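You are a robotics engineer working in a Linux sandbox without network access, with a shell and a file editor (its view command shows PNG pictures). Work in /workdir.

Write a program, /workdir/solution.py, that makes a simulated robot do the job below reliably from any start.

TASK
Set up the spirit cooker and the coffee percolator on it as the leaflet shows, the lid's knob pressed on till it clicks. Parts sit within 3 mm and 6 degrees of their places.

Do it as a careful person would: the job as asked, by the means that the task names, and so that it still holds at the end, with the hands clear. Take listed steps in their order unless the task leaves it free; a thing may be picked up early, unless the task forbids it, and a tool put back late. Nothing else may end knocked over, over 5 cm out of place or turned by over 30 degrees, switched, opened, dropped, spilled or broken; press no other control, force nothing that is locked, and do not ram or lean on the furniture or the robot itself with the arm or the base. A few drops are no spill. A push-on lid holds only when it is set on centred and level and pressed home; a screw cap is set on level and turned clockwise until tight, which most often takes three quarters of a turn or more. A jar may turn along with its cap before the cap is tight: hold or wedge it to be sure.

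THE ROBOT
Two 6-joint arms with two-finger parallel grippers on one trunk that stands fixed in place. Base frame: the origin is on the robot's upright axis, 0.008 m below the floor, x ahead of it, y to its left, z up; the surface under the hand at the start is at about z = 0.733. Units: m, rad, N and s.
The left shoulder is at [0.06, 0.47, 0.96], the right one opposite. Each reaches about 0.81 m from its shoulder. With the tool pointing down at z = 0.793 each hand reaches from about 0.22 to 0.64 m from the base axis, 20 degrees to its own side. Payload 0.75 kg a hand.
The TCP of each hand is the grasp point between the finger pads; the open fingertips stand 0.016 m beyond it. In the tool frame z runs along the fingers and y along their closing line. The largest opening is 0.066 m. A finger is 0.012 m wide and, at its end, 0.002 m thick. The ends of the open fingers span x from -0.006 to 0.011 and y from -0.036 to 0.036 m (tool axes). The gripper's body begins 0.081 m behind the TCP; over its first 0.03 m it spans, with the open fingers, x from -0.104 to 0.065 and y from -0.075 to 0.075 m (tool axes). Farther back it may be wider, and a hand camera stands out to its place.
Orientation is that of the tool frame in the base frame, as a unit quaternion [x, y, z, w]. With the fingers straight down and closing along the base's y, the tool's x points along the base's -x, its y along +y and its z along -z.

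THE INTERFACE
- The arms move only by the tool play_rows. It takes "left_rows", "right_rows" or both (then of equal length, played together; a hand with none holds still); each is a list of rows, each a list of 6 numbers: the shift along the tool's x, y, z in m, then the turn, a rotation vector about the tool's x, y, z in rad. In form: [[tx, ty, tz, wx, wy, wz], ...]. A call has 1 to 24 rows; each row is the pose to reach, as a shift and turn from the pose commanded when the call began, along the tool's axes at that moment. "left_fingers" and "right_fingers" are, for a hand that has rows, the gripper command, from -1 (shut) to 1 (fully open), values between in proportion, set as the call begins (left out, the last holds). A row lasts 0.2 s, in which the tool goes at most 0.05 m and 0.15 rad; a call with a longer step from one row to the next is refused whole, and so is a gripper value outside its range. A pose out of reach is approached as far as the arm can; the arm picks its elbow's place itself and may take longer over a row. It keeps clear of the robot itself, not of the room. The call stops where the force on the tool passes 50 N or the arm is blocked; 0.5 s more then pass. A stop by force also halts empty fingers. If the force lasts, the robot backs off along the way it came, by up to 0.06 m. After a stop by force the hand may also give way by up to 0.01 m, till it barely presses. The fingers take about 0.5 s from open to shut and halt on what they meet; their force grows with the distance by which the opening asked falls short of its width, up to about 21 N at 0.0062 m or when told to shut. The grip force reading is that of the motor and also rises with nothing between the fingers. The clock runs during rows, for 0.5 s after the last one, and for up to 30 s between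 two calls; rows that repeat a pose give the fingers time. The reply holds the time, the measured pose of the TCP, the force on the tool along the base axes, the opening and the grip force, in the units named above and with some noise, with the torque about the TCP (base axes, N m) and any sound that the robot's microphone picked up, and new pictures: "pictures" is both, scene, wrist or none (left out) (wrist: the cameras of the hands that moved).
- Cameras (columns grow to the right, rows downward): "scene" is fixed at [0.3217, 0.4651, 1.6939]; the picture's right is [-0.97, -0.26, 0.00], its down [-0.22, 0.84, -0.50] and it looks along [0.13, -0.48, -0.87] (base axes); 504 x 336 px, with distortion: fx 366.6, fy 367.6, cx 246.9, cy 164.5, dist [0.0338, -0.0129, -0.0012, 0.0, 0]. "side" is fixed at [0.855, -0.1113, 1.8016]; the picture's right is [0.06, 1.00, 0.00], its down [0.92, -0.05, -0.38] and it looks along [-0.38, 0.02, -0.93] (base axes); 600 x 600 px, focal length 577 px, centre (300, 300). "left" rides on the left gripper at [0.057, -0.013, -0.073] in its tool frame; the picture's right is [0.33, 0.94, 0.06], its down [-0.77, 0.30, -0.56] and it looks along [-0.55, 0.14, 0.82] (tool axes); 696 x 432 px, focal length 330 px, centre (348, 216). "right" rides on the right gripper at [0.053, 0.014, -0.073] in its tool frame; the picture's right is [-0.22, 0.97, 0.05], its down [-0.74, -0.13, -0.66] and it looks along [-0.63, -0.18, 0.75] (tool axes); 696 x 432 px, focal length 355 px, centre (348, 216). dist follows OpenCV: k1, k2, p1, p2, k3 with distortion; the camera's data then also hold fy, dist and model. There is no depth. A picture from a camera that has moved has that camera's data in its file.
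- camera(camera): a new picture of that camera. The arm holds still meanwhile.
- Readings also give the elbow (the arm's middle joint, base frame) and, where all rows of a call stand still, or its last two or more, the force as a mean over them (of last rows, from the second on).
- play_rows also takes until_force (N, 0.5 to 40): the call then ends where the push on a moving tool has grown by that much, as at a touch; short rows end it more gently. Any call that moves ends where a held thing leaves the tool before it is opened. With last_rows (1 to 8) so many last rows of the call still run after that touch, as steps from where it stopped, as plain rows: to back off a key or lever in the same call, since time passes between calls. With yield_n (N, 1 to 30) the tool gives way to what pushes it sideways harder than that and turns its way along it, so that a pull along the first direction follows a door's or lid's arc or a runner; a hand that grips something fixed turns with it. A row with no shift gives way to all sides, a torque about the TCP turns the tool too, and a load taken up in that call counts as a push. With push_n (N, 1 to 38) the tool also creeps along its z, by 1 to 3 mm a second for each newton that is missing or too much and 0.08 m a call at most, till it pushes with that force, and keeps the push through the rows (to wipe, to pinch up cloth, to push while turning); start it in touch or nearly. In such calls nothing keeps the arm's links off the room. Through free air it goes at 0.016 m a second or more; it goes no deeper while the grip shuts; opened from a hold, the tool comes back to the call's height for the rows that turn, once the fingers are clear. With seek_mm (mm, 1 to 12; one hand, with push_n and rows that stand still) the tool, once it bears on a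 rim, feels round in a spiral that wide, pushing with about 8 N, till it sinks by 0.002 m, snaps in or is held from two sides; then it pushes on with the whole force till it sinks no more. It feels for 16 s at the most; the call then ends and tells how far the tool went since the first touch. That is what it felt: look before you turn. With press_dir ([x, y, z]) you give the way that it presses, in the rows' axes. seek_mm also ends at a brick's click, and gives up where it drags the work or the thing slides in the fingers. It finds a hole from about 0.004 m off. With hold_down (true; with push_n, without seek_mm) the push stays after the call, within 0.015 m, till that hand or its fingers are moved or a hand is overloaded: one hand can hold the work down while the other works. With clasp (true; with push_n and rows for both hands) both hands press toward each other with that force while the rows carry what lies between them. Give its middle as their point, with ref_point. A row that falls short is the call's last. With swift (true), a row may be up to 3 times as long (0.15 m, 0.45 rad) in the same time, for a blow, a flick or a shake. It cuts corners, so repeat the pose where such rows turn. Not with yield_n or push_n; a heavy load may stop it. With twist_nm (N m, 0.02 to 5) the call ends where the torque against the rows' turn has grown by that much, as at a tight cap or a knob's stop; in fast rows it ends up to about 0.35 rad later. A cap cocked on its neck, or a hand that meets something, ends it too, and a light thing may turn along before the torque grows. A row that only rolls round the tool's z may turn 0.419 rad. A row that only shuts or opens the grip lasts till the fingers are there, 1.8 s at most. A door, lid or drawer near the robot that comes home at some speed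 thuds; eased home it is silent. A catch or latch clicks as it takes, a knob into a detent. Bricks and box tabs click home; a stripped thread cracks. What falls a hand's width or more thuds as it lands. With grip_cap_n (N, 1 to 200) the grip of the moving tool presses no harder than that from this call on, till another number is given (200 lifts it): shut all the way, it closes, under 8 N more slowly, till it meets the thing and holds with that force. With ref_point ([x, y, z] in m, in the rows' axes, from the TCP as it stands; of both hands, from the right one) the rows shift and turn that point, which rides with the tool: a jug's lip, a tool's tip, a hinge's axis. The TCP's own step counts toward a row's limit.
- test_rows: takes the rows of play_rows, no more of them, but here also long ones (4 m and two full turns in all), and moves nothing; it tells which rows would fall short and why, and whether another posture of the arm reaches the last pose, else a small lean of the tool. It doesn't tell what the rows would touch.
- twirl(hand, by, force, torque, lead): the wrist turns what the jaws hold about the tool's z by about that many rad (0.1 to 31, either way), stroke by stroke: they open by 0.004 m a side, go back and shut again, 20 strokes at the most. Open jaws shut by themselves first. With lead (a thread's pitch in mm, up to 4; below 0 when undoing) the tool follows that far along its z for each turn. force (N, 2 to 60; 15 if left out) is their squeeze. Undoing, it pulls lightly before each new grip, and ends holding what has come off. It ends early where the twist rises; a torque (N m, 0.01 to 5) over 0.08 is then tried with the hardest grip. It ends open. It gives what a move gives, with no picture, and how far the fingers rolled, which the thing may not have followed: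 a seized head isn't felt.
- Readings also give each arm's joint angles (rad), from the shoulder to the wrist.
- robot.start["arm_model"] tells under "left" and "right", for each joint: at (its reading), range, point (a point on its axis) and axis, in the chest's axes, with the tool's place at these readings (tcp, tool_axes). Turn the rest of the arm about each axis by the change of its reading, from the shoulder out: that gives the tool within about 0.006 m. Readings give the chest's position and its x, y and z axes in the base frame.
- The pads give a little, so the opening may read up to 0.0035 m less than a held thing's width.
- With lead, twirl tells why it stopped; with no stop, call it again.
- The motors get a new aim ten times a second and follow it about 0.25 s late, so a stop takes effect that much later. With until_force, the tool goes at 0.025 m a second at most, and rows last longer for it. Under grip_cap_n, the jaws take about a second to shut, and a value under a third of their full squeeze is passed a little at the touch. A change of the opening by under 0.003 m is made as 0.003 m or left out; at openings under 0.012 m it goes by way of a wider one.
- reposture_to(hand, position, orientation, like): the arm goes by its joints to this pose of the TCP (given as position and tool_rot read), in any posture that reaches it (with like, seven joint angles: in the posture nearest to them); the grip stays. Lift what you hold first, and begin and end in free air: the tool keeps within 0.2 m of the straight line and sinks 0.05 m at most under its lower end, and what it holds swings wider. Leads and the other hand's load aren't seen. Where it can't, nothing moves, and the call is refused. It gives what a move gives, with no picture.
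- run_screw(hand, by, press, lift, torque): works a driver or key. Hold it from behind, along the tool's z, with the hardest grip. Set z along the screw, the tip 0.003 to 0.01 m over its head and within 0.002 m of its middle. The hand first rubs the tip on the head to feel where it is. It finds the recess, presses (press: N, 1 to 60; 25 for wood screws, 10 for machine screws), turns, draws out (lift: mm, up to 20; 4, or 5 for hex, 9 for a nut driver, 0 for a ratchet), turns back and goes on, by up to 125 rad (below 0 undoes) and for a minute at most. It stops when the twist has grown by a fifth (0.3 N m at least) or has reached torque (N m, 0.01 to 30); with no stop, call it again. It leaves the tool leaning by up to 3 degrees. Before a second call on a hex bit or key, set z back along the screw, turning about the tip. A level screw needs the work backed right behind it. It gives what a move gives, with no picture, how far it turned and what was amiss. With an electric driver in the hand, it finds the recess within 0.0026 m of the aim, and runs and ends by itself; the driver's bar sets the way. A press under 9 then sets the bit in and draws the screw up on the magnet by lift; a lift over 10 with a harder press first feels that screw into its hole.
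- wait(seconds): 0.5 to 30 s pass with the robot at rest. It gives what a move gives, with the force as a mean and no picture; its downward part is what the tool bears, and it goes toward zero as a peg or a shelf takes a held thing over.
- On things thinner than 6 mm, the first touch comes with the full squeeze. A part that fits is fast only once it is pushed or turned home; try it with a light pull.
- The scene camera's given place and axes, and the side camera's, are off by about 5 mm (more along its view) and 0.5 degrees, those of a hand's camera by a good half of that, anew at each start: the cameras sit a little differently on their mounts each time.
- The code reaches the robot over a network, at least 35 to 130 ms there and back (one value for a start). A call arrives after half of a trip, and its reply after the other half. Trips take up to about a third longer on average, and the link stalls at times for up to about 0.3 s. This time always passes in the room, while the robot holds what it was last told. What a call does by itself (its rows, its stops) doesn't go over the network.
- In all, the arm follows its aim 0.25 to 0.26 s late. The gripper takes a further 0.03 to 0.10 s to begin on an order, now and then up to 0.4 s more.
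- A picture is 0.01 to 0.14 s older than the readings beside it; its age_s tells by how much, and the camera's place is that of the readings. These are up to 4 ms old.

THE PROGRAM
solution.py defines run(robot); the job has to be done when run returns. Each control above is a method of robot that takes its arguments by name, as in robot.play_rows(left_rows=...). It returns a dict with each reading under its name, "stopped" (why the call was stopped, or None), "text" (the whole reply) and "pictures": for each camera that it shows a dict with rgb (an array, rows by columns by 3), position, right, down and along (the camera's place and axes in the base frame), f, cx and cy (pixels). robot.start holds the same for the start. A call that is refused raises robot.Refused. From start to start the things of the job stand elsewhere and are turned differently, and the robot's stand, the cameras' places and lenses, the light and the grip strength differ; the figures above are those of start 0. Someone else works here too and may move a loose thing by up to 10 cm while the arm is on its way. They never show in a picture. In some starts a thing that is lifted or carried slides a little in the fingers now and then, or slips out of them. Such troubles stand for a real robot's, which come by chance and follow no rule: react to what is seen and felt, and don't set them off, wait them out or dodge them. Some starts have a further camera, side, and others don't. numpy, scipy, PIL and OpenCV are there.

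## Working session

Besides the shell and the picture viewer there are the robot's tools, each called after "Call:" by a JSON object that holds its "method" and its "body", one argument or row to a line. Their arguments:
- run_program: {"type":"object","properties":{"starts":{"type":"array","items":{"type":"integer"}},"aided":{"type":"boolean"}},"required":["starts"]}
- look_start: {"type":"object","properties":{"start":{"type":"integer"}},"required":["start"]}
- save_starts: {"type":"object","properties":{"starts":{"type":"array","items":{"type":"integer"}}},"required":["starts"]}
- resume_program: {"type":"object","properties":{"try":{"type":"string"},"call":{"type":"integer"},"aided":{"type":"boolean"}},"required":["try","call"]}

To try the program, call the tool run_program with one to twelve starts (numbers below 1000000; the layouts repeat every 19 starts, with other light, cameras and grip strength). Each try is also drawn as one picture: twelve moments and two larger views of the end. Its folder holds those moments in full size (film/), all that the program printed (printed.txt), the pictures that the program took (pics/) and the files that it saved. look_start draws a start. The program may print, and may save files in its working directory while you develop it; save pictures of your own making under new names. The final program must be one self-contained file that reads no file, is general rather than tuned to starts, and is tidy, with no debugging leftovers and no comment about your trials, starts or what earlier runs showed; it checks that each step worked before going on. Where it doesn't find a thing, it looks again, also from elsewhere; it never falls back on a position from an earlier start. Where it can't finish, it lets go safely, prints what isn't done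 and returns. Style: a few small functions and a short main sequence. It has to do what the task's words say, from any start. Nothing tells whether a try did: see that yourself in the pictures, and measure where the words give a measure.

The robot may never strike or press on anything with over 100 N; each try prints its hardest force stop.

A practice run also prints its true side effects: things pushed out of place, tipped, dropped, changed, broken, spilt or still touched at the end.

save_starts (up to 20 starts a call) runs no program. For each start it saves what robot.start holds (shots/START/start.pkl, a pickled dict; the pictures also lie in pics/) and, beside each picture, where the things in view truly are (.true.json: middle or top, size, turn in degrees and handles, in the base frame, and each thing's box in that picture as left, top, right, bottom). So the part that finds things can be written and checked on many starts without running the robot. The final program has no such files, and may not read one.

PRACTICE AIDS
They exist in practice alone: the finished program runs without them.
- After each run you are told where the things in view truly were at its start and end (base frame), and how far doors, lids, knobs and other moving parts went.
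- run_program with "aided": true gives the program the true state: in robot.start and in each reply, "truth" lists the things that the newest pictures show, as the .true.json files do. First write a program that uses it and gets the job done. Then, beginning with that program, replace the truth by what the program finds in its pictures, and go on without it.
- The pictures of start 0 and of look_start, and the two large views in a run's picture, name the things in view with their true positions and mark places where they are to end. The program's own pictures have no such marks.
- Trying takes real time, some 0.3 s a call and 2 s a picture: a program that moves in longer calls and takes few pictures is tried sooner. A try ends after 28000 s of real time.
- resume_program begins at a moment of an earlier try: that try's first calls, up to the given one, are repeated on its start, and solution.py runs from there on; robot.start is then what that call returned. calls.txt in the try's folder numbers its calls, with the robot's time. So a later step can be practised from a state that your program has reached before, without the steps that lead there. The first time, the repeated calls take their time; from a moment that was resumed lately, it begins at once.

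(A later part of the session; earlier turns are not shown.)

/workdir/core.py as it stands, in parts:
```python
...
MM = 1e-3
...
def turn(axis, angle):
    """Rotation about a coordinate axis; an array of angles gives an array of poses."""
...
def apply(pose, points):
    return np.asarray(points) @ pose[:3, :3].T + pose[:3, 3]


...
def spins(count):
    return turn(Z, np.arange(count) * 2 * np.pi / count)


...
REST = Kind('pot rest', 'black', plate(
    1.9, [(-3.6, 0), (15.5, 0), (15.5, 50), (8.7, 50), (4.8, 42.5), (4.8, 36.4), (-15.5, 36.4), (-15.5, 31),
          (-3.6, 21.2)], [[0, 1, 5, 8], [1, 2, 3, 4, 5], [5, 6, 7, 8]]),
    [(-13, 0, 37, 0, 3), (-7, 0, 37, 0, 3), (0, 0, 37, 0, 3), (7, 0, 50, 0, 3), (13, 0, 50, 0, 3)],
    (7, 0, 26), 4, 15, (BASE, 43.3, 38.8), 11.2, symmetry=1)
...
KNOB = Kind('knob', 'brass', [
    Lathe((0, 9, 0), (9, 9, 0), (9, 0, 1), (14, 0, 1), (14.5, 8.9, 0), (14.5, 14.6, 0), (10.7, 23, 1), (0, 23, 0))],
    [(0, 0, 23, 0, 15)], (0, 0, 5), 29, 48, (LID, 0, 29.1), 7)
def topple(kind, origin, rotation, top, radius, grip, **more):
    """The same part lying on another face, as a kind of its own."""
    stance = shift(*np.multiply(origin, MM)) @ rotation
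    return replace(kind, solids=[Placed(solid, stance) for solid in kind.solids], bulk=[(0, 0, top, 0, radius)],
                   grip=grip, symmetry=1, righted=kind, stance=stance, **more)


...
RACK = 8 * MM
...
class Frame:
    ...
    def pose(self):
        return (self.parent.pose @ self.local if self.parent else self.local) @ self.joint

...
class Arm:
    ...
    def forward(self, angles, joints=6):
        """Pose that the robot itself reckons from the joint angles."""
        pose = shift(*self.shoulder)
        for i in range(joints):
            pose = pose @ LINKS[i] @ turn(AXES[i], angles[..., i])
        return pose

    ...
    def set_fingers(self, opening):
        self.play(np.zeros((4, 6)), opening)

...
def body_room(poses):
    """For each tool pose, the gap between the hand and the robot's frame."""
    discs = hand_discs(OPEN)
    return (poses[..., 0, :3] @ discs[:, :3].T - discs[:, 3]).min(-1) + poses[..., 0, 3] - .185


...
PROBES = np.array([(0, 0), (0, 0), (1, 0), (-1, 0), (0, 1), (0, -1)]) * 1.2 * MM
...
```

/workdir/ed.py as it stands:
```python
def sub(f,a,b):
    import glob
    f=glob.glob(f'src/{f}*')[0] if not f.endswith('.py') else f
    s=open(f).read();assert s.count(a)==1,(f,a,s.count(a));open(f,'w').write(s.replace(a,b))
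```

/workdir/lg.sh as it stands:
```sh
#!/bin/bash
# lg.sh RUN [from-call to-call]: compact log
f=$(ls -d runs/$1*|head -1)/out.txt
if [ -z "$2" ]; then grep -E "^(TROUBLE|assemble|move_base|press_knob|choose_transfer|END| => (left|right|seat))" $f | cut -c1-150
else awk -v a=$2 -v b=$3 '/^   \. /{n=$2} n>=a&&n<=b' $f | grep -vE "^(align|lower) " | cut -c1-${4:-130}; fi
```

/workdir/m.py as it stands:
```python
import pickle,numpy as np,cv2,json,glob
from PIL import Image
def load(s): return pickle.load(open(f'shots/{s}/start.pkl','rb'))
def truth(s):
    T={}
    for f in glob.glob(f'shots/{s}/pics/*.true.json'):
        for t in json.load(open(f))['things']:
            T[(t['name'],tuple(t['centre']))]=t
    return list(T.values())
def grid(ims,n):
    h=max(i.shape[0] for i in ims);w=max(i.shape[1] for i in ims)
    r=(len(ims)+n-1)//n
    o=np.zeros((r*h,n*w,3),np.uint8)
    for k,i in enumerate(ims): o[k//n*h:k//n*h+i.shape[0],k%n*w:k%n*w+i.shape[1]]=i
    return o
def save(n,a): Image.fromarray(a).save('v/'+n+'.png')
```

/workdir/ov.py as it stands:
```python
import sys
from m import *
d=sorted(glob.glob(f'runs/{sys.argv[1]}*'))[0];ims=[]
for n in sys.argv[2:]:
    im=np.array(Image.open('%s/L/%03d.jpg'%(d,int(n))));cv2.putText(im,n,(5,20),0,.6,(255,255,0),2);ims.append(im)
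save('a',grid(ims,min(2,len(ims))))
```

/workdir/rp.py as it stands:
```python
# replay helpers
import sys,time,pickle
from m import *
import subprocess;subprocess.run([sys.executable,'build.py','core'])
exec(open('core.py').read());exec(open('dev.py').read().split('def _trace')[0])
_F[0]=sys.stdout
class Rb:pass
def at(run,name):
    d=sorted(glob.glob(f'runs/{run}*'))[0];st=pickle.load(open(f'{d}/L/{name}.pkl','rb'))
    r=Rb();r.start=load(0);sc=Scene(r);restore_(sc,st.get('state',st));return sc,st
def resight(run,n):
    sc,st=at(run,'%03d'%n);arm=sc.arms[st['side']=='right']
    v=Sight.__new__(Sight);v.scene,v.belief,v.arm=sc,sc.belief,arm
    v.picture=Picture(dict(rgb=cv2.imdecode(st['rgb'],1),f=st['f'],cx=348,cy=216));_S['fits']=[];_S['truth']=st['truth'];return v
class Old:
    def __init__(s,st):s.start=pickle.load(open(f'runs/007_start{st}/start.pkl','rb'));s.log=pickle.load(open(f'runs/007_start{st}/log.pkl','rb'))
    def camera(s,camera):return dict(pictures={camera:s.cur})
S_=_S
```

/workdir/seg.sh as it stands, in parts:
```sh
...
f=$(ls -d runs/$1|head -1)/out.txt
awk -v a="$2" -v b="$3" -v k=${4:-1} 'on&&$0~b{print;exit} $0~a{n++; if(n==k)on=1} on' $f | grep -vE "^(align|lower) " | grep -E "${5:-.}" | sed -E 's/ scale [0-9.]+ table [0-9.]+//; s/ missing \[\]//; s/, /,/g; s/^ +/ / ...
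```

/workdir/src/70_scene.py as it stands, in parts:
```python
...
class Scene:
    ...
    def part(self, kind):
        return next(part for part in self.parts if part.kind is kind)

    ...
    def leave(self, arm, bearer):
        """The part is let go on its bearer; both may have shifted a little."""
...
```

Call:
{"method": "run_program", "body": {
  "starts": [1,4,6,9,16,7],
  "aided": true
}}

```text
start 1: the program ran to its end; ended at 781 s after 427 calls; force stops 0; side effects: none; picture: runs/024_start1/film.png
truly, at the start (base frame, m): spirit cooker base middle [0.543, -0.134, 0.754], turned -56.0 degrees; brass spirit burner middle [0.316, -0.51, 0.75], turned -86.0 degrees; pot rest middle [0.285, 0.13, 0.762], turned 20.0 degrees; pot rest middle [0.31, 0.065, 0.762], turned 7.0 degrees; pot rest middle [0.296, 0.016, 0.762], turned -10.0 degrees; orange wind shield middle [0.525, -0.479, 0.762], turned -171.0 degrees; blue percolator pot middle [0.544, 0.165, 0.778], turned 58.0 degrees; percolator stem middle [0.35, -0.339, 0.773], turned 4.0 degrees; percolator basket middle [0.341, -0.086, 0.748], turned -49.0 degrees; percolator lid middle [0.445, -0.644, 0.747], turned -139.0 degrees; amber lid knob middle [0.477, -0.329, 0.74], turned -64.0 degrees
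truly, at the end (base frame, m): spirit cooker base middle [0.543, -0.134, 0.754], turned -56.0 degrees; brass spirit burner middle [0.349, -0.504, 0.75], turned 4.0 degrees; pot rest middle [0.386, 0.151, 0.754], turned -16.0 degrees; pot rest middle [0.31, 0.065, 0.762], turned 7.0 degrees; pot rest middle [0.433, 0.019, 0.754], turned -166.0 degrees; orange wind shield middle [0.525, -0.479, 0.762], turned -171.0 degrees; blue percolator pot middle [0.544, 0.165, 0.778], turned 58.0 degrees; percolator stem middle [0.35, -0.339, 0.773], turned 4.0 degrees; percolator basket middle [0.341, -0.086, 0.748], turned -49.0 degrees; percolator lid middle [0.445, -0.644, 0.747], turned -139.0 degrees; amber lid knob middle [0.466, -0.285, 0.74], turned -47.0 degrees; leaflet middle [0.792, -0.197, 0.863], turned -88.0 degrees

start 4: the program ran to its end; ended at 962 s after 519 calls; force stops 0; side effects: none; picture: runs/024_start4/film.png
truly, at the start (base frame, m): spirit cooker base middle [0.475, -0.078, 0.754], turned 54.0 degrees; brass spirit burner middle [0.311, -0.188, 0.75], turned 88.0 degrees; pot rest middle [0.356, 0.257, 0.762], turned 0.0 degrees; pot rest middle [0.353, 0.206, 0.762], turned -14.0 degrees; pot rest middle [0.346, 0.169, 0.762], turned -5.0 degrees; orange wind shield middle [0.543, -0.291, 0.762], turned 89.0 degrees; blue percolator pot middle [0.533, 0.106, 0.778], turned 9.0 degrees; percolator stem middle [0.337, -0.297, 0.773], turned -119.0 degrees; percolator basket middle [0.365, -0.39, 0.748], turned -73.0 degrees; percolator lid middle [0.417, -0.552, 0.747], turned -58.0 degrees; amber lid knob middle [0.322, -0.036, 0.74], turned 54.0 degrees
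truly, at the end (base frame, m): spirit cooker base middle [0.475, -0.078, 0.754], turned 54.0 degrees; brass spirit burner middle [0.312, -0.159, 0.75], turned 42.0 degrees; pot rest middle [0.388, 0.108, 0.73], turned 141.0 degrees; pot rest middle [0.353, 0.206, 0.762], turned -14.0 degrees; pot rest middle [0.438, 0.193, 0.754], turned 61.0 degrees; orange wind shield middle [0.543, -0.291, 0.762], turned 89.0 degrees; blue percolator pot middle [0.533, 0.106, 0.778], turned 9.0 degrees; percolator stem middle [0.337, -0.297, 0.773], turned -119.0 degrees; percolator basket middle [0.365, -0.39, 0.748], turned -73.0 degrees; percolator lid middle [0.417, -0.552, 0.747], turned -58.0 degrees; amber lid knob middle [0.322, -0.036, 0.74], turned 54.0 degrees

start 6: the program ran to its end; ended at 810 s after 447 calls; force stops 0; side effects: none; picture: runs/024_start6/film.png
truly, at the start (base frame, m): spirit cooker base middle [0.494, 0.011, 0.742], turned 158.0 degrees; brass spirit burner middle [0.324, 0.116, 0.738], turned 142.0 degrees; pot rest middle [0.321, 0.29, 0.749], turned 13.0 degrees; pot rest middle [0.33, 0.219, 0.749], turned 17.0 degrees; pot rest middle [0.344, 0.174, 0.749], turned 4.0 degrees; orange wind shield middle [0.497, 0.299, 0.749], turned -160.0 degrees; blue percolator pot middle [0.588, -0.161, 0.764], turned 4.0 degrees; percolator stem middle [0.45, -0.226, 0.76], turned -63.0 degrees; percolator basket middle [0.55, -0.363, 0.736], turned 112.0 degrees; percolator lid middle [0.385, -0.439, 0.735], turned 75.0 degrees; amber lid knob middle [0.366, -0.042, 0.729], turned -65.0 degrees
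truly, at the end (base frame, m): spirit cooker base middle [0.494, 0.011, 0.742], turned 158.0 degrees; brass spirit burner middle [0.326, 0.073, 0.738], turned 163.0 degrees; pot rest middle [0.521, 0.168, 0.742], turned 102.0 degrees; pot rest middle [0.33, 0.219, 0.749], turned 17.0 degrees; pot rest middle [0.409, -0.124, 0.742], turned -134.0 degrees; orange wind shield middle [0.497, 0.299, 0.749], turned -160.0 degrees; blue percolator pot middle [0.588, -0.161, 0.764], turned 4.0 degrees; percolator stem middle [0.45, -0.226, 0.76], turned -63.0 degrees; percolator basket middle [0.55, -0.363, 0.736], turned 112.0 degrees; percolator lid middle [0.385, -0.439, 0.735], turned 75.0 degrees; amber lid knob middle [0.328, -0.155, 0.729], turned 130.0 degrees; leaflet middle [0.79, -0.037, 0.861], turned -83.0 degrees

start 9: the program ran to its end; ended at 1609 s after 1372 calls; force stops 0; side effects: none; picture: runs/024_start9/film.png
truly, at the start (base frame, m): spirit cooker base middle [0.532, -0.119, 0.745], turned -94.0 degrees; brass spirit burner middle [0.388, -0.05, 0.741], turned 29.0 degrees; pot rest middle [0.424, 0.163, 0.753], turned 5.0 degrees; pot rest middle [0.413, 0.124, 0.753], turned 0.0 degrees; pot rest middle [0.423, 0.067, 0.753], turned -7.0 degrees; orange wind shield middle [0.597, 0.129, 0.753], turned 64.0 degrees; blue percolator pot middle [0.577, -0.374, 0.769], turned 108.0 degrees; percolator stem middle [0.405, -0.315, 0.765], turned -18.0 degrees; percolator basket middle [0.382, -0.461, 0.739], turned -58.0 degrees; percolator lid middle [0.534, -0.642, 0.737], turned 152.0 degrees; amber lid knob middle [0.369, -0.218, 0.731], turned -106.0 degrees
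truly, at the end (base frame, m): spirit cooker base middle [0.532, -0.119, 0.745], turned -94.0 degrees; brass spirit burner middle [0.387, -0.02, 0.741], turned 36.0 degrees; pot rest middle [0.376, -0.15, 0.744], turned -112.0 degrees; pot rest middle [0.418, 0.141, 0.736], turned -1.0 degrees; pot rest middle [0.385, -0.111, 0.721], turned -180.0 degrees; orange wind shield middle [0.597, 0.129, 0.753], turned 64.0 degrees; blue percolator pot middle [0.577, -0.374, 0.769], turned 108.0 degrees; percolator stem middle [0.405, -0.315, 0.765], turned -18.0 degrees; percolator basket middle [0.382, -0.461, 0.739], turned -58.0 degrees; percolator lid middle [0.534, -0.642, 0.737], turned 152.0 degrees; amber lid knob middle [0.362, -0.189, 0.731], turned -103.0 degrees

start 16: the program ran to its end; ended at 463 s after 155 calls; force stops 0; side effects: none; picture: runs/024_start16/film.png
truly, at the start (base frame, m): spirit cooker base middle [0.526, -0.016, 0.758], turned -82.0 degrees; brass spirit burner middle [0.418, 0.029, 0.754], turned -112.0 degrees; pot rest middle [0.34, 0.308, 0.765], turned 0.0 degrees; pot rest middle [0.365, 0.231, 0.765], turned 4.0 degrees; pot rest middle [0.35, 0.184, 0.765], turned 11.0 degrees; orange wind shield middle [0.61, -0.24, 0.765], turned -128.0 degrees; blue percolator pot middle [0.579, 0.244, 0.781], turned -7.0 degrees; percolator stem middle [0.356, -0.117, 0.776], turned -84.0 degrees; percolator basket middle [0.409, -0.212, 0.752], turned 98.0 degrees; percolator lid middle [0.444, -0.399, 0.75], turned 176.0 degrees; amber lid knob middle [0.473, -0.137, 0.744], turned 92.0 degrees
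truly, at the end (base frame, m):

start 7: the program ran to its end; ended at 1299 s after 348 calls; force stops 0; side effects: none; picture: runs/024_start7/film.png
truly, at the start (base frame, m): spirit cooker base middle [0.51, 0.015, 0.746], turned 103.0 degrees; brass spirit burner middle [0.294, 0.07, 0.742], turned 7.0 degrees; pot rest middle [0.285, 0.269, 0.753], turned 6.0 degrees; pot rest middle [0.288, 0.241, 0.753], turned -4.0 degrees; pot rest middle [0.294, 0.175, 0.753], turned 6.0 degrees; orange wind shield middle [0.524, 0.2, 0.753], turned 85.0 degrees; blue percolator pot middle [0.566, -0.225, 0.769], turned 50.0 degrees; percolator stem middle [0.393, -0.211, 0.765], turned 39.0 degrees; percolator basket middle [0.363, -0.321, 0.74], turned 166.0 degrees; percolator lid middle [0.383, -0.477, 0.738], turned 141.0 degrees; amber lid knob middle [0.234, 0.215, 0.732], turned -124.0 degrees
truly, at the end (base frame, m): spirit cooker base middle [0.51, 0.015, 0.746], turned 103.0 degrees; brass spirit burner middle [0.294, 0.07, 0.742], turned 7.0 degrees; pot rest middle [0.388, 0.256, 0.746], turned 164.0 degrees; pot rest middle [0.288, 0.241, 0.753], turned -4.0 degrees; pot rest middle [0.33, -0.123, 0.736], turned 163.0 degrees; orange wind shield middle [0.524, 0.2, 0.753], turned 85.0 degrees; blue percolator pot middle [0.566, -0.225, 0.769], turned 50.0 degrees; percolator stem middle [0.393, -0.211, 0.765], turned 39.0 degrees; percolator basket middle [0.363, -0.321, 0.74], turned 166.0 degrees; percolator lid middle [0.383, -0.477, 0.738], turned 141.0 degrees; amber lid knob middle [0.234, 0.215, 0.732], turned -124.0 degrees
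```

```bash
cd /workdir && for f in runs/024*/out.txt; do echo "== $f"; grep -E "^(TOPPLE|STATE|FINAL|TROUBLE (top|rig))" $f | cut -c1-150; done
```

```text
== runs/024_start1/out.txt
TOPPLE 1 2
STATE 1 2 [([0.315, -0.511, 0.757], 81)] call 77 look 21
STATE 1 up [([0.349, -0.504, 0.75], 0)] call 114 look 26
FINAL 1 2 True [([0.349, -0.504, 0.75], 0)]
TOPPLE 10 0
STATE 10 1 [([0.445, -0.275, 0.74], 180)] call 154 look 33
STATE 10 0 [([0.456, -0.276, 0.743], 90)] call 189 look 39
STATE 10 up [([0.466, -0.285, 0.74], 0)] call 231 look 45
FINAL 10 0 True [([0.466, -0.285, 0.74], 0)]
TOPPLE 2 4
STATE 2 5 [([0.375, 0.167, 0.73], 90)] call 276 look 54
STATE 2 up [([0.386, 0.151, 0.754], 0)] call 326 look 65
FINAL 2 4 True [([0.386, 0.151, 0.754], 0)]
TOPPLE 4 5
STATE 4 4 [([0.405, 0.069, 0.73], 90)] call 381 look 74
STATE 4 up [([0.433, 0.019, 0.754], 0)] call 422 look 81
FINAL 4 5 True [([0.433, 0.019, 0.754], 0)]
== runs/024_start16/out.txt
TOPPLE 1 2
TROUBLE toppling the left arm was stopped: stopped in row 14 (left hand): the held thing left the tool; the commanded pose is now the measured one
TROUBLE righting cannot make out: burner
== runs/024_start4/out.txt
TOPPLE 1 2
STATE 1 2 [([0.316, -0.128, 0.757], 81)] call 61 look 13
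STATE 1 up [([0.312, -0.159, 0.75], 0)] call 98 look 19
FINAL 1 2 True [([0.312, -0.159, 0.75], 0)]
TOPPLE 10 1
TROUBLE toppling no hand can carry the knob to its place
STATE 10 up [([0.322, -0.036, 0.74], 0)] call 117 look 21
FINAL 10 1 True [([0.322, -0.036, 0.74], 0)]
TOPPLE 2 4
STATE 2 5 [([0.451, 0.205, 0.73], 90)] call 167 look 31
STATE 2 5 [([0.359, 0.073, 0.73], 90)] call 198 look 37
STATE 2 5 [([0.388, 0.108, 0.73], 90)] call 246 look 45
TROUBLE righting the fingers do not get down to the pot rest
STATE 2 5 [([0.388, 0.108, 0.73], 90)] call 268 look 47
TROUBLE righting the fingers do not get down to the pot rest
STATE 2 5 [([0.388, 0.108, 0.73], 90)] call 297 look 49
TROUBLE righting the fingers do not get down to the pot rest
STATE 2 5 [([0.388, 0.108, 0.73], 90)] call 320 look 51
TROUBLE righting the fingers do not get down to the pot rest
TOPPLE 4 5
STATE 4 4 [([0.44, 0.191, 0.73], 90)] call 383 look 60
STATE 4 4 [([0.422, 0.174, 0.73], 90)] call 424 look 68
STATE 4 3 [([0.462, 0.176, 0.741], 69)] call 476 look 78
STATE 4 up [([0.438, 0.193, 0.754], 0)] call 509 look 84
FINAL 4 5 True [([0.438, 0.193, 0.754], 0)]
== runs/024_start6/out.txt
TOPPLE 1 2
STATE 1 2 [([0.337, 0.095, 0.744], 81)] call 58 look 12
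STATE 1 up [([0.326, 0.073, 0.738], 0)] call 96 look 18
FINAL 1 2 True [([0.326, 0.073, 0.738], 0)]
TOPPLE 10 1
STATE 10 0 [([0.33, -0.16, 0.731], 90)] call 186 look 34
STATE 10 up [([0.328, -0.155, 0.729], 0)] call 230 look 40
FINAL 10 1 True [([0.328, -0.155, 0.729], 0)]
TOPPLE 2 4
STATE 2 5 [([0.47, 0.177, 0.719], 90)] call 285 look 49
STATE 2 up [([0.521, 0.168, 0.742], 0)] call 334 look 56
FINAL 2 4 True [([0.521, 0.168, 0.742], 0)]
TOPPLE 4 5
STATE 4 4 [([0.395, 0.17, 0.719], 90)] call 386 look 65
STATE 4 up [([0.409, -0.124, 0.742], 0)] call 438 look 76
FINAL 4 5 True [([0.409, -0.124, 0.742], 0)]
== runs/024_start7/out.txt
TOPPLE 1 2
TROUBLE toppling no hand can carry the burner to its place
STATE 1 up [([0.294, 0.07, 0.742], 0)] call 25 look 6
FINAL 1 2 True [([0.294, 0.07, 0.742], 0)]
TOPPLE 10 1
TROUBLE toppling no hand can carry the knob to its place
STATE 10 up [([0.234, 0.215, 0.732], 0)] call 43 look 8
FINAL 10 1 True [([0.234, 0.215, 0.732], 0)]
TOPPLE 2 5
STATE 2 4 [([0.376, 0.297, 0.722], 90)] call 90 look 17
TROUBLE righting the pot rest is not where it was
STATE 2 4 [([0.408, 0.344, 0.722], 90)] call 103 look 19
STATE 2 up [([0.388, 0.256, 0.746], 0)] call 152 look 27
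FINAL 2 5 True [([0.388, 0.256, 0.746], 0)]
TOPPLE 4 4
STATE 4 5 [([0.345, 0.141, 0.722], 90)] call 199 look 36
TROUBLE righting cannot make out: pot rest
== runs/024_start9/out.txt
TOPPLE 1 2
STATE 1 2 [([0.387, -0.064, 0.748], 81)] call 64 look 17
STATE 1 up [([0.387, -0.02, 0.741], 0)] call 105 look 23
FINAL 1 2 True [([0.387, -0.02, 0.741], 0)]
TOPPLE 10 0
STATE 10 1 [([0.345, -0.178, 0.731], 180)] call 154 look 33
STATE 10 1 [([0.366, -0.182, 0.731], 180)] call 193 look 39
STATE 10 0 [([0.368, -0.18, 0.734], 90)] call 231 look 45
STATE 10 up [([0.364, -0.182, 0.731], 0)] call 266 look 51
FINAL 10 0 True [([0.364, -0.182, 0.731], 0)]
TOPPLE 2 5
STATE 2 4 [([0.473, 0.058, 0.721], 90), ([0.423, 0.067, 0.753], 0)] call 316 look 60
STATE 2 4 [([0.495, 0.038, 0.721], 90)] call 359 look 66
TROUBLE righting the pot rest does not go into its seat
STATE 2 4 [([0.347, 0.446, 1.001], 73)] call 552 look 89
TROUBLE righting the pot rest does not go into its seat
STATE 2 4 [([0.384, -0.117, 0.771], 1)] call 721 look 108
TROUBLE righting the pot rest does not go into its seat
STATE 2 4 [([0.39, -0.135, 0.787], 6)] call 898 look 127
TROUBLE righting the pot rest does not go into its seat
STATE 2 4 [([0.388, -0.098, 0.761], 2)] call 1061 look 146
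TROUBLE righting the pot rest does not go into its seat
TOPPLE 4 5
STATE 4 4 [([0.525, 0.027, 0.721], 90)] call 1296 look 176
STATE 4 4 [([0.376, -0.15, 0.744], 64), ([0.385, -0.111, 0.721], 90)] call 1342 look 182
TROUBLE righting no hand can carry the pot rest to its place
STATE 4 4 [([0.376, -0.15, 0.744], 64), ([0.385, -0.111, 0.721], 90)] call 1355 look 182
TROUBLE righting no hand can carry the pot rest to its place
STATE 4 4 [([0.376, -0.15, 0.744], 64), ([0.385, -0.111, 0.721], 90)] call 1361 look 182
TROUBLE righting no hand can carry the pot rest to its place
STATE 4 4 [([0.376, -0.15, 0.744], 64), ([0.385, -0.111, 0.721], 90)] call 1364 look 182
TROUBLE righting no hand can carry the pot rest to its place
STATE 4 4 [([0.376, -0.15, 0.744], 64), ([0.385, -0.111, 0.721], 90)] call 1368 look 182
TROUBLE righting no hand can carry the pot rest to its place
```

```bash
cd /workdir && grep -B4 -A1 "^   \..*left the tool" runs/024_start16/out.txt | cut -c1-130; grep burner1 runs/024_start16/out.txt | tail -2; ./lg.sh 024_start9 385 430 140 | grep -v "^      [a-qs-z]"
```

```text
choose_transfer burner call 34
 => left lean 0.70 0.0s
place left burner call 34
   . 35 81.1 l 3 [404.8, 8.0, 871.9] [0.6, 1.9, -5.3] w 48.1 S3.0
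   . 36 85.2 l 14 [394.6, 119.6, 883.0] [2.2, -0.8, 0.9] w 0.0 S-0.5 heard: thud stopped in row 14 (left hand): the held thing lef
TROUBLE in place the left arm was stopped: stopped in row 14 (left hand): the held thing left the tool; the commanded pose is now 
      burner1 ok 0.55/642 step[-0.1, -0.2, 0.1] 0.0deg
      burner1 LOST 0.41/861 miss1
   . 385 660.2 l 1 [355.1, -114.3, 769.5] [-2.6, 6.6, 3.3] w 31.4 S-0.7 left hand out of reach, approached as far as the arm can: row 1 (row
   . 386 661.0 l 1 [355.1, -114.4, 769.6] [-1.8, 5.9, 3.9] w 31.4 S-1.2 left hand out of reach, approached as far as the arm can: row 1 (row
   . 387 661.9 l 1 [355.1, -114.4, 769.6] [-1.5, 6.2, 4.2] w 31.4 S-1.4 left hand out of reach, approached as far as the arm can: row 1 (row
   . 388 662.7 l 1 [355.1, -114.4, 769.6] [-1.5, 5.9, 3.6] w 31.4 S-1.0 left hand out of reach, approached as far as the arm can: row 1 (row
   . 389 663.5 l 1 [355.1, -114.4, 769.6] [-1.8, 6.2, 4.0] w 31.4 S-1.2 left hand out of reach, approached as far as the arm can: row 1 (row
   . 390 664.3 l 1 [355.1, -114.4, 769.6] [-2.0, 6.2, 3.8] w 31.4 S-1.1 left hand out of reach, approached as far as the arm can: row 1 (row
   . 391 665.1 l 1 [355.1, -114.4, 769.6] [-2.0, 5.7, 4.8] w 31.4 S-1.8 left hand out of reach, approached as far as the arm can: row 1 (row
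   . 392 665.9 l 1 [355.1, -114.4, 769.6] [-1.1, 5.8, 3.6] w 31.4 S-1.1 left hand out of reach, approached as far as the arm can: row 1 (row
 => align [0.2, 1.6, 7.5] rot [8.0, 4.0, 4.0]
   . 393 666.7 l 1 [355.1, -114.4, 769.6] [-1.6, 6.4, 3.1] w 31.4 S-0.6 left hand out of reach, approached as far as the arm can: row 1 (row
   . 394 667.5 l 1 [355.1, -114.4, 769.6] [-2.1, 6.1, 3.2] w 31.4 S-0.8 left hand out of reach, approached as far as the arm can: row 1 (row
   . 395 668.3 l 1 [355.1, -114.4, 769.6] [-2.3, 5.0, 2.8] w 31.4 S-0.7 left hand out of reach, approached as far as the arm can: row 1 (row
   . 396 669.1 l 1 [355.1, -114.4, 769.6] [-2.7, 6.6, 3.5] w 31.4 S-0.8 left hand out of reach, approached as far as the arm can: row 1 (row
   . 397 670.0 l 1 [355.1, -114.4, 769.6] [-1.8, 6.1, 4.2] w 31.4 S-1.4 left hand out of reach, approached as far as the arm can: row 1 (row
   . 398 670.8 l 1 [355.1, -114.4, 769.6] [-1.2, 5.8, 3.9] w 31.4 S-1.3 left hand out of reach, approached as far as the arm can: row 1 (row
   . 399 671.6 l 1 [355.1, -114.4, 769.6] [-1.3, 6.9, 3.7] w 31.4 S-1.0 left hand out of reach, approached as far as the arm can: row 1 (row
   . 400 672.4 l 1 [355.1, -114.4, 769.6] [-2.6, 6.0, 3.5] w 31.4 S-0.9 left hand out of reach, approached as far as the arm can: row 1 (row
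   . 401 673.2 l 1 [355.1, -114.4, 769.6] [-1.7, 5.2, 4.1] w 31.4 S-1.5 left hand out of reach, approached as far as the arm can: row 1 (row
   . 402 674.0 l 1 [353.7, -106.6, 777.1] [1.6, -7.2, -5.3] w 31.4 S2.0
 => lower [-1.5, 9.4, 19.0] rot [19.0, 36.0, 33.0]
climb left call 402
  look 71 left call 403 0.1s scale 1.0436 table 0.7180 missing []
      rest2 ok 0.94/579 step[0.0, 0.0, -0.1] 0.0deg d[-4.0, 3.0, -1.0] tilt 3/2
   . 404 675.3 l 1 [356.8, -112.5, 788.1] [-0.9, 5.1, 1.1] w 31.4 S0.3
   . 405 676.1 l 1 [356.7, -115.9, 778.1] [-1.1, 6.7, 3.7] w 31.4 S-1.1
   . 406 676.9 l 1 [355.9, -114.9, 770.6] [-2.7, 6.6, 3.6] w 31.4 S-0.8
 => align [1.3, 0.5, 1.5] rot [11.0, -1.0, -5.0]
  look 72 right call 407 0.1s scale 1.0436 table 0.7179 missing []
      rest2 ok 0.90/252 step[0.0, -0.1, 0.2] 0.1deg d[-5.0, 3.0, -1.0] tilt 0/1
      rest3 ok 0.80/205 step[0.0, 0.0, 0.2] 0.0deg d[-6.0, 4.0, -1.0] tilt 0/0
  look 73 left call 408 0.1s scale 1.0437 table 0.7179 missing []
      rest2 ok 0.93/579 step[0.0, 0.0, -0.1] 0.0deg d[-5.0, 3.0, -1.0] tilt 0/1
   . 409 678.6 l 1 [355.9, -115.0, 770.6] [-1.8, 6.5, 3.8] w 31.4 S-1.0 left hand out of reach, approached as far as the arm can: row 1 (row
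   . 410 679.4 l 1 [355.9, -115.0, 770.6] [-1.8, 5.1, 3.9] w 31.4 S-1.4 left hand out of reach, approached as far as the arm can: row 1 (row
   . 411 680.2 l 1 [355.9, -115.0, 770.6] [-2.1, 6.0, 4.9] w 31.4 S-1.8 left hand out of reach, approached as far as the arm can: row 1 (row
   . 412 681.0 l 1 [355.9, -115.0, 770.6] [-2.0, 6.3, 4.0] w 31.4 S-1.2 left hand out of reach, approached as far as the arm can: row 1 (row
   . 413 681.8 l 1 [355.9, -115.0, 770.6] [-1.3, 6.8, 4.3] w 31.4 S-1.4 left hand out of reach, approached as far as the arm can: row 1 (row
   . 414 682.6 l 1 [355.9, -115.0, 770.6] [-1.5, 5.7, 4.6] w 31.4 S-1.7 left hand out of reach, approached as far as the arm can: row 1 (row
   . 415 683.5 l 1 [355.9, -115.0, 770.6] [-1.0, 5.9, 4.4] w 31.4 S-1.6 left hand out of reach, approached as far as the arm can: row 1 (row
   . 416 684.3 l 1 [355.9, -115.0, 770.6] [-1.6, 6.0, 2.9] w 31.4 S-0.6 left hand out of reach, approached as far as the arm can: row 1 (row
 => align [1.0, 0.9, 8.9] rot [10.0, -2.0, -5.0]
   . 417 685.1 l 1 [355.9, -115.0, 770.6] [-0.4, 5.8, 3.9] w 31.4 S-1.4 left hand out of reach, approached as far as the arm can: row 1 (row
   . 418 685.9 l 1 [355.9, -115.0, 770.6] [-1.7, 5.8, 4.2] w 31.4 S-1.5 left hand out of reach, approached as far as the arm can: row 1 (row
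   . 419 686.7 l 1 [355.9, -115.0, 770.6] [-0.9, 6.1, 3.2] w 31.4 S-0.8 left hand out of reach, approached as far as the arm can: row 1 (row
   . 420 687.5 l 1 [355.9, -115.0, 770.6] [-1.6, 6.0, 4.3] w 31.4 S-1.5 left hand out of reach, approached as far as the arm can: row 1 (row
   . 421 688.3 l 1 [355.9, -115.0, 770.6] [-0.7, 6.0, 3.7] w 31.4 S-1.1 left hand out of reach, approached as far as the arm can: row 1 (row
   . 422 689.1 l 1 [355.9, -115.1, 770.6] [-1.2, 7.1, 3.4] w 31.4 S-0.7 left hand out of reach, approached as far as the arm can: row 1 (row
   . 423 689.9 l 1 [355.9, -115.1, 770.6] [-1.2, 7.0, 4.0] w 31.4 S-1.1 left hand out of reach, approached as far as the arm can: row 1 (row
   . 424 690.7 l 1 [355.9, -115.1, 770.6] [-1.6, 5.5, 3.9] w 31.4 S-1.3
   . 425 691.6 l 1 [355.9, -115.1, 770.6] [-1.0, 5.5, 4.1] w 31.4 S-1.5 left hand out of reach, approached as far as the arm can: row 1 (row
   . 426 692.4 l 1 [358.6, -107.5, 776.7] [1.3, -5.9, -6.0] w 31.4 S2.7
 => lower [3.5, 7.6, 19.8] rot [30.0, -3.0, -12.0]
climb left call 426
  look 74 left call 427 0.1s scale 1.0436 table 0.7179 missing []
      rest2 ok 0.93/583 step[0.0, 0.0, -0.1] 0.0deg d[-4.0, 3.0, -1.0] tilt 1/2
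   . 428 693.8 l 1 [360.7, -111.7, 783.4] [-1.1, 3.1, 0.4] w 31.4 S0.3
   . 429 694.6 l 1 [356.6, -118.5, 782.7] [-2.4, 6.8, 3.1] w 31.4 S-0.6
   . 430 695.6 l 1 [355.0, -116.7, 772.8] [-1.1, 5.8, 3.3] w 31.4 S-1.0
```

```bash
cd /workdir && grep -E "^  look|rest4|^(let_go|survey)" runs/024_start7/out.txt | awk '/look 38 /{on=1} /look 56 /{on=0} on' | sed -E 's/ scale [0-9.]+ table [0-9.]+//' | cut -c1-110; ./lg.sh 024_start4 252 262 140
```

```text
  look 38 left call 220 0.1s missing []
      rest4 ok 0.88/700 step[0.5, -0.3, 0.1] 2.0deg d[-2.0, 1.0, -1.0] tilt 2/2
  look 39 right call 225 0.2s missing []
      rest4 ok 0.87/238 step[-0.2, 0.1, 0.1] 0.3deg d[-1.0, 2.0, -0.0] tilt 1/0
  look 40 left call 226 0.2s missing []
      rest4 ok 0.90/700 step[0.0, 0.0, 0.0] 0.5deg d[-1.0, 2.0, -0.0] tilt 1/0
let_go left call 228
  look 41 left call 235 16.1s missing ['pot rest']
      rest4 LOST 0.15/400 miss3 d[-2.0, 2.0, -44.0] tilt 0/1
survey  call 235
  look 42 right call 241 10.2s missing ['pot rest']
      rest4 LOST 0.17/133 miss4 d[-42.0, 14.0, 9.0] tilt 0/90
  look 43 left call 244 29.0s missing ['pot rest']
      rest4 LOST 0.29/174 miss5 d[-42.0, 14.0, 9.0] tilt 0/90
  look 44 left call 246 15.7s missing ['pot rest']
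  look 45 right call 249 14.3s missing ['pot rest']
      rest4 LOST 0.25/135 miss6 d[-42.0, 14.0, 9.0] tilt 0/90
  look 46 left call 252 24.8s missing ['pot rest']
  look 47 left call 254 13.9s missing ['pot rest']
  look 48 right call 258 14.9s missing ['pot rest']
  look 49 left call 262 31.0s missing ['pot rest']
  look 50 left call 264 23.6s missing ['pot rest']
  look 51 left call 266 17.8s missing ['pot rest']
  look 52 left call 268 49.8s missing ['pot rest']
  look 53 left call 271 19.5s missing ['pot rest']
  look 54 right call 274 19.4s missing ['pot rest']
  look 55 left call 277 15.7s missing ['pot rest']
   . 253 458.8 l 1 [392.3, 106.1, 756.4] [-0.8, -0.1, 1.6] w 44.0 S-0.6
   . 254 459.5 l 1 [393.4, 106.5, 753.9] [-4.4, 1.3, 8.6] w 44.4 S-3.1
   . 255 460.3 l 1 [393.7, 106.0, 754.0] [-3.9, 2.3, 14.8] w 45.4 S-5.8
   . 256 461.0 l 1 [394.0, 105.8, 754.5] [-7.4, 5.8, 20.9] w 46.0 S-7.5
   . 257 461.8 l 1 [393.7, 106.1, 754.5] [-2.7, -1.4, 18.0] w 45.3 S-8.0
 => lower [0.2, 1.1, 8.4] rot [4.0, 8.0, 2.0]
TROUBLE in pick the fingers do not get down to the pot rest
TROUBLE in set_aside the fingers do not get down to the pot rest
TROUBLE righting the fingers do not get down to the pot rest
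   . 258 463.3 l 4 [396.5, 103.2, 755.0] [1.8, -5.4, 8.4] w 57.2 S-4.9
climb left call 258
   . 259 464.1 l 1 [395.6, 104.2, 755.2] [2.3, -3.4, -1.8] w 57.3 S-0.1
   . 260 464.8 l 1 [394.1, 106.8, 754.4] [5.0, -7.5, -1.6] w 57.3 S-0.9
   . 261 465.6 l 1 [394.5, 105.9, 756.3] [4.4, -6.3, -3.7] w 57.3 S0.3
   . 262 466.4 l 1 [395.0, 105.7, 759.8] [0.7, -1.4, -4.6] w 57.3 S1.8
```

```bash
cd /workdir && grep "^   \. 385 " runs/024_start9/out.txt | cut -c100-260; ./lg.sh 024_start7 226 235 100; python ov.py 024_start7 41 42 43 45; cp v/a.png v/b.png; grep -E "^  look|burner1" runs/024_start16/out.txt | sed -E 's/ scale [0-9.]+ table [0-9.]+//' | sed -n 10,24p; cat > t.py <<'E'
from rp import *
sc,st=at('024_start9','073');a=sc.arms[0];P=a.forward(a.angles);print(P.round(2),body_room(P),apply(P,[0,0,-.2]),a.forward(a.angles,3)[:3,3],a.angles)
E
python t.py
```

```text
roached as far as the arm can: row 1 (row 1: the arm would meet the robot's body; short by 0.006 m and 0.0 rad)
   . 227 398.2 l 1 [285.7, -94.6, 754.0] [-3.7, 5.6, 4.3] w 30.4 S-1.1
 => align [-0.9, 1.3, 0.1] rot [-7.0, 8.0, -7.0]
   . 228 398.9 l 1 [284.7, -94.7, 749.3] [-3.3, 6.9, 3.7] w 30.4 S-0.6
 => lower [-1.8, 1.1, -0.2] rot [-3.0, 2.0, -1.0]
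let_go left call 228
   . 229 400.3 l 4 [284.4, -94.9, 749.6] [-4.8, 5.1, 3.7] w 30.4 S-0.7
climb left call 229
   . 230 401.1 l 1 [283.7, -94.9, 749.3] [0.1, -1.8, -3.5] w 30.4 S1.8
   . 231 401.8 l 1 [284.4, -95.4, 751.2] [3.6, -6.0, -6.4] w 30.4 S2.3
   . 232 402.6 l 1 [285.0, -95.8, 756.3] [3.9, -7.8, -5.5] w 30.4 S1.5
   . 233 403.3 l 1 [284.5, -95.8, 762.3] [4.3, -6.6, -6.5] w 30.4 S2.3
   . 234 404.7 l 4 [285.0, -96.2, 792.9] [4.0, -6.4, -4.9] w 30.4 S1.6
  look 41 left call 235 16.1s scale 1.0234 table 0.7193 missing ['pot rest']
      stem7 ok 0.83/634 step[0.1, -0.0, -0.1] 0.1deg d[-0.0, 1.0, -1.0] tilt 0/0
      basket8 ok 0.82/683 step[-0.1, 0.1, 0.1] 0.0deg d[-0.0, 0.0, -1.0] tilt 0/0
      rest4 LOST 0.15/400 miss3 d[-2.0, 2.0, -44.0] tilt 0/1
survey  call 235
  look 6 left call 19 0.3s missing []
      burner1 ok 0.88/420 step[0.4, 0.1, -0.2] 0.1deg d[-0.0, -5.0, 0.0] tilt 0/0
  look 7 left call 21 0.1s missing []
      burner1 ok 0.79/1419 step[0.1, -0.3, 0.1] 0.1deg d[0.0, -5.0, -1.0] tilt 0/0
  look 8 left call 24 0.1s missing []
      burner1 ok 0.88/1681 step[0.1, -0.2, 0.1] 0.1deg d[0.0, -5.0, -1.0] tilt 0/0
  look 9 left call 47 3.9s missing []
      burner1 ok 0.56/616 step[-0.5, -0.0, 0.0] 0.0deg
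  look 10 right call 51 6.8s missing ['burner']
      burner1 LOST 0.37/882 miss1
  look 11 left call 54 3.3s missing ['burner']
  look 12 left call 56 3.8s missing []
      burner1 ok 0.52/537 step[0.6, 0.2, 0.1] 0.0deg
  look 13 right call 59 4.8s missing ['burner']
      burner1 LOST 0.41/848 miss1
[[-0.3   0.53  0.79  0.36]
 [ 0.1   0.84 -0.53 -0.11]
 [-0.95 -0.07 -0.31  0.77]
 [ 0.    0.    0.    1.  ]] 0.006312981332837336 [ 0.19718406 -0.00938329  0.83189038] [0.14056649 0.18885856 1.04952504] [-1.2917064   1.07778806  1.30514066  2.04299473  0.7648775  -2.52079581]
```

View /workdir/v/b.png

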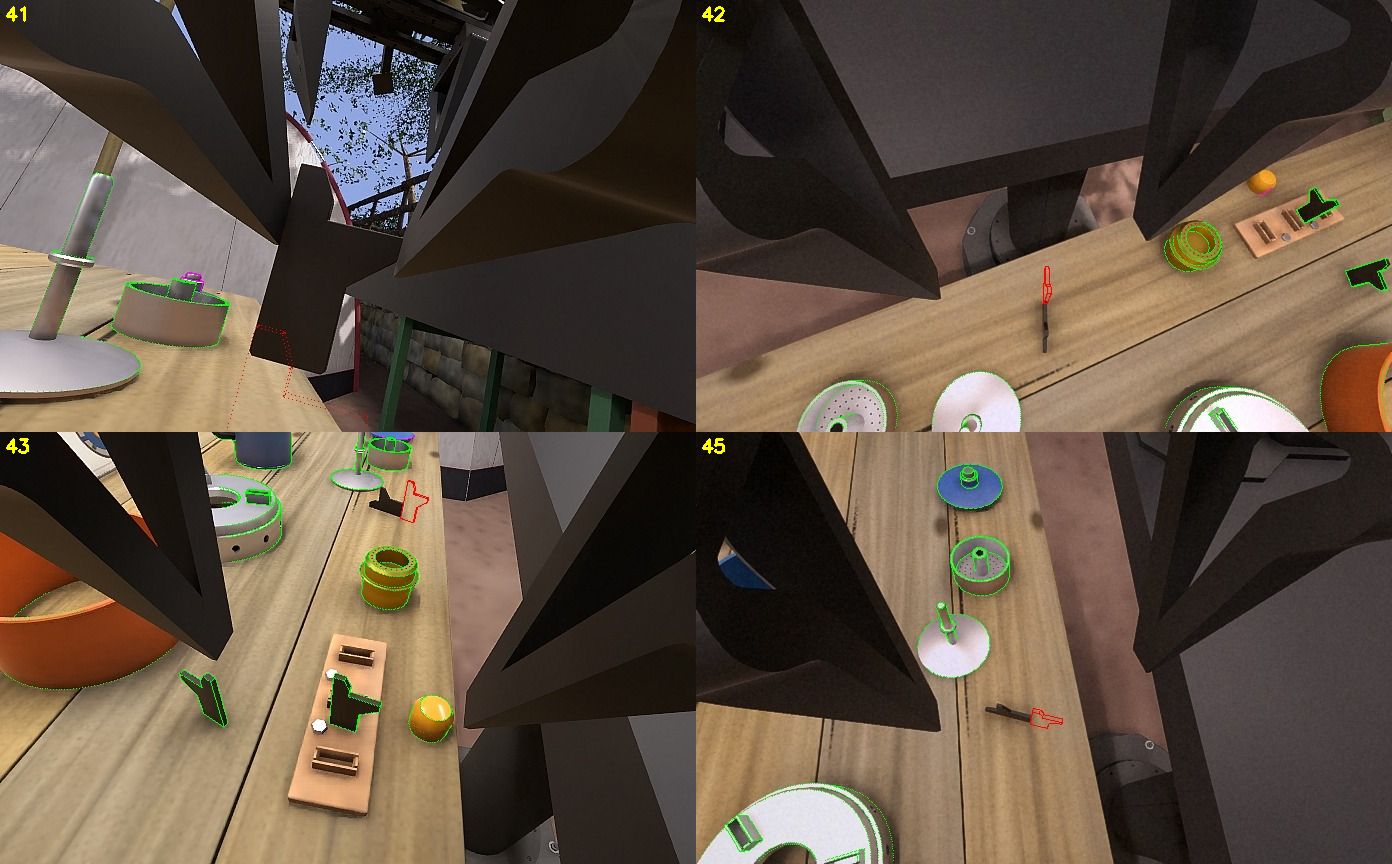

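```bash
cd /workdir && python - <<'E'
from ed import sub
sub('90',"""    part = arm.load
    scene.leave(arm, bearer)
    arm.set_fingers(part.kind.opening * MM)
""","""    opening = arm.load.kind.opening * MM
    scene.leave(arm, bearer)
    arm.set_fingers(opening)
""")
sub('30',"""           topple(REST, (25, 0, 6), turn(Y, -1.31), 34, 25, (-2, 0, 9))] + [
    topple(REST, (-25, 0, 3), turn(Y, np.pi / 2) @ turn(Z, side * np.pi / 2), 5, 25, (8.7, 0, 0), width=31, opening=44)
    for side in (-1, 1)]
""","""           topple(REST, (25, 0, 6), turn(Y, -1.31), 34, 25, (-2, 0, 9)),
           topple(REST, (-25, 0, 15.5), QUARTER, 31, 25, (3, 0, 7)),
           *(topple(REST, (-25, 0, 3), QUARTER @ spin, 5, 25, (8.7, 0, 0), width=31, opening=44) for spin in spins(4)[1::2])]
""")
sub('30',"""KNOB_ON_SIDE = topple(KNOB, (-11.5, 0, 14.5), turn(Y, np.pi / 2), 29""","""QUARTER = turn(Y, np.pi / 2)
KNOB_ON_SIDE = topple(KNOB, (-11.5, 0, 14.5), QUARTER, 29""")
sub('30',"(-14, 0, 11.5), turn(Y, np.pi / 2)","(-14, 0, 11.5), QUARTER")
sub('80',"(-80, 0, -130, 30)])","(-80, 0, -130, 30), (0, 0, -200, 25)])")
sub('80',"""    rack = [(x, y, scene.table.pose[2, 3] + RACK - 3 * MM, 0, radius) for x, y, radius in scene.rack
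            if not (but and but.kind.righted)]""","""    margin = .014 * bool(but and but.kind.righted)      # a toppled part may lie right beside the rack
    rack = [(x, y, scene.table.pose[2, 3] + RACK - 3 * MM, 0, radius - margin) for x, y, radius in scene.rack]""")
sub('90',"enumerate(PROBES):","enumerate(PROBES[:2] if loose else PROBES):")
E
ls runs/024_start16/film | head -20; python - <<'E'
from m import *
fs=sorted(glob.glob('runs/024_start16/film/*'))
save('a',grid([np.array(Image.open(f).convert('RGB')) for f in fs[1:4]]+[np.array(Image.open('runs/024_start16/L/009.jpg'))],2))
E
```

```text
00_0s.png
01_33s.png
02_68s.png
03_85s.png
04_106s.png
05_138s.png
06_181s.png
07_218s.png
08_269s.png
09_321s.png
10_412s.png
11_463s.png
```

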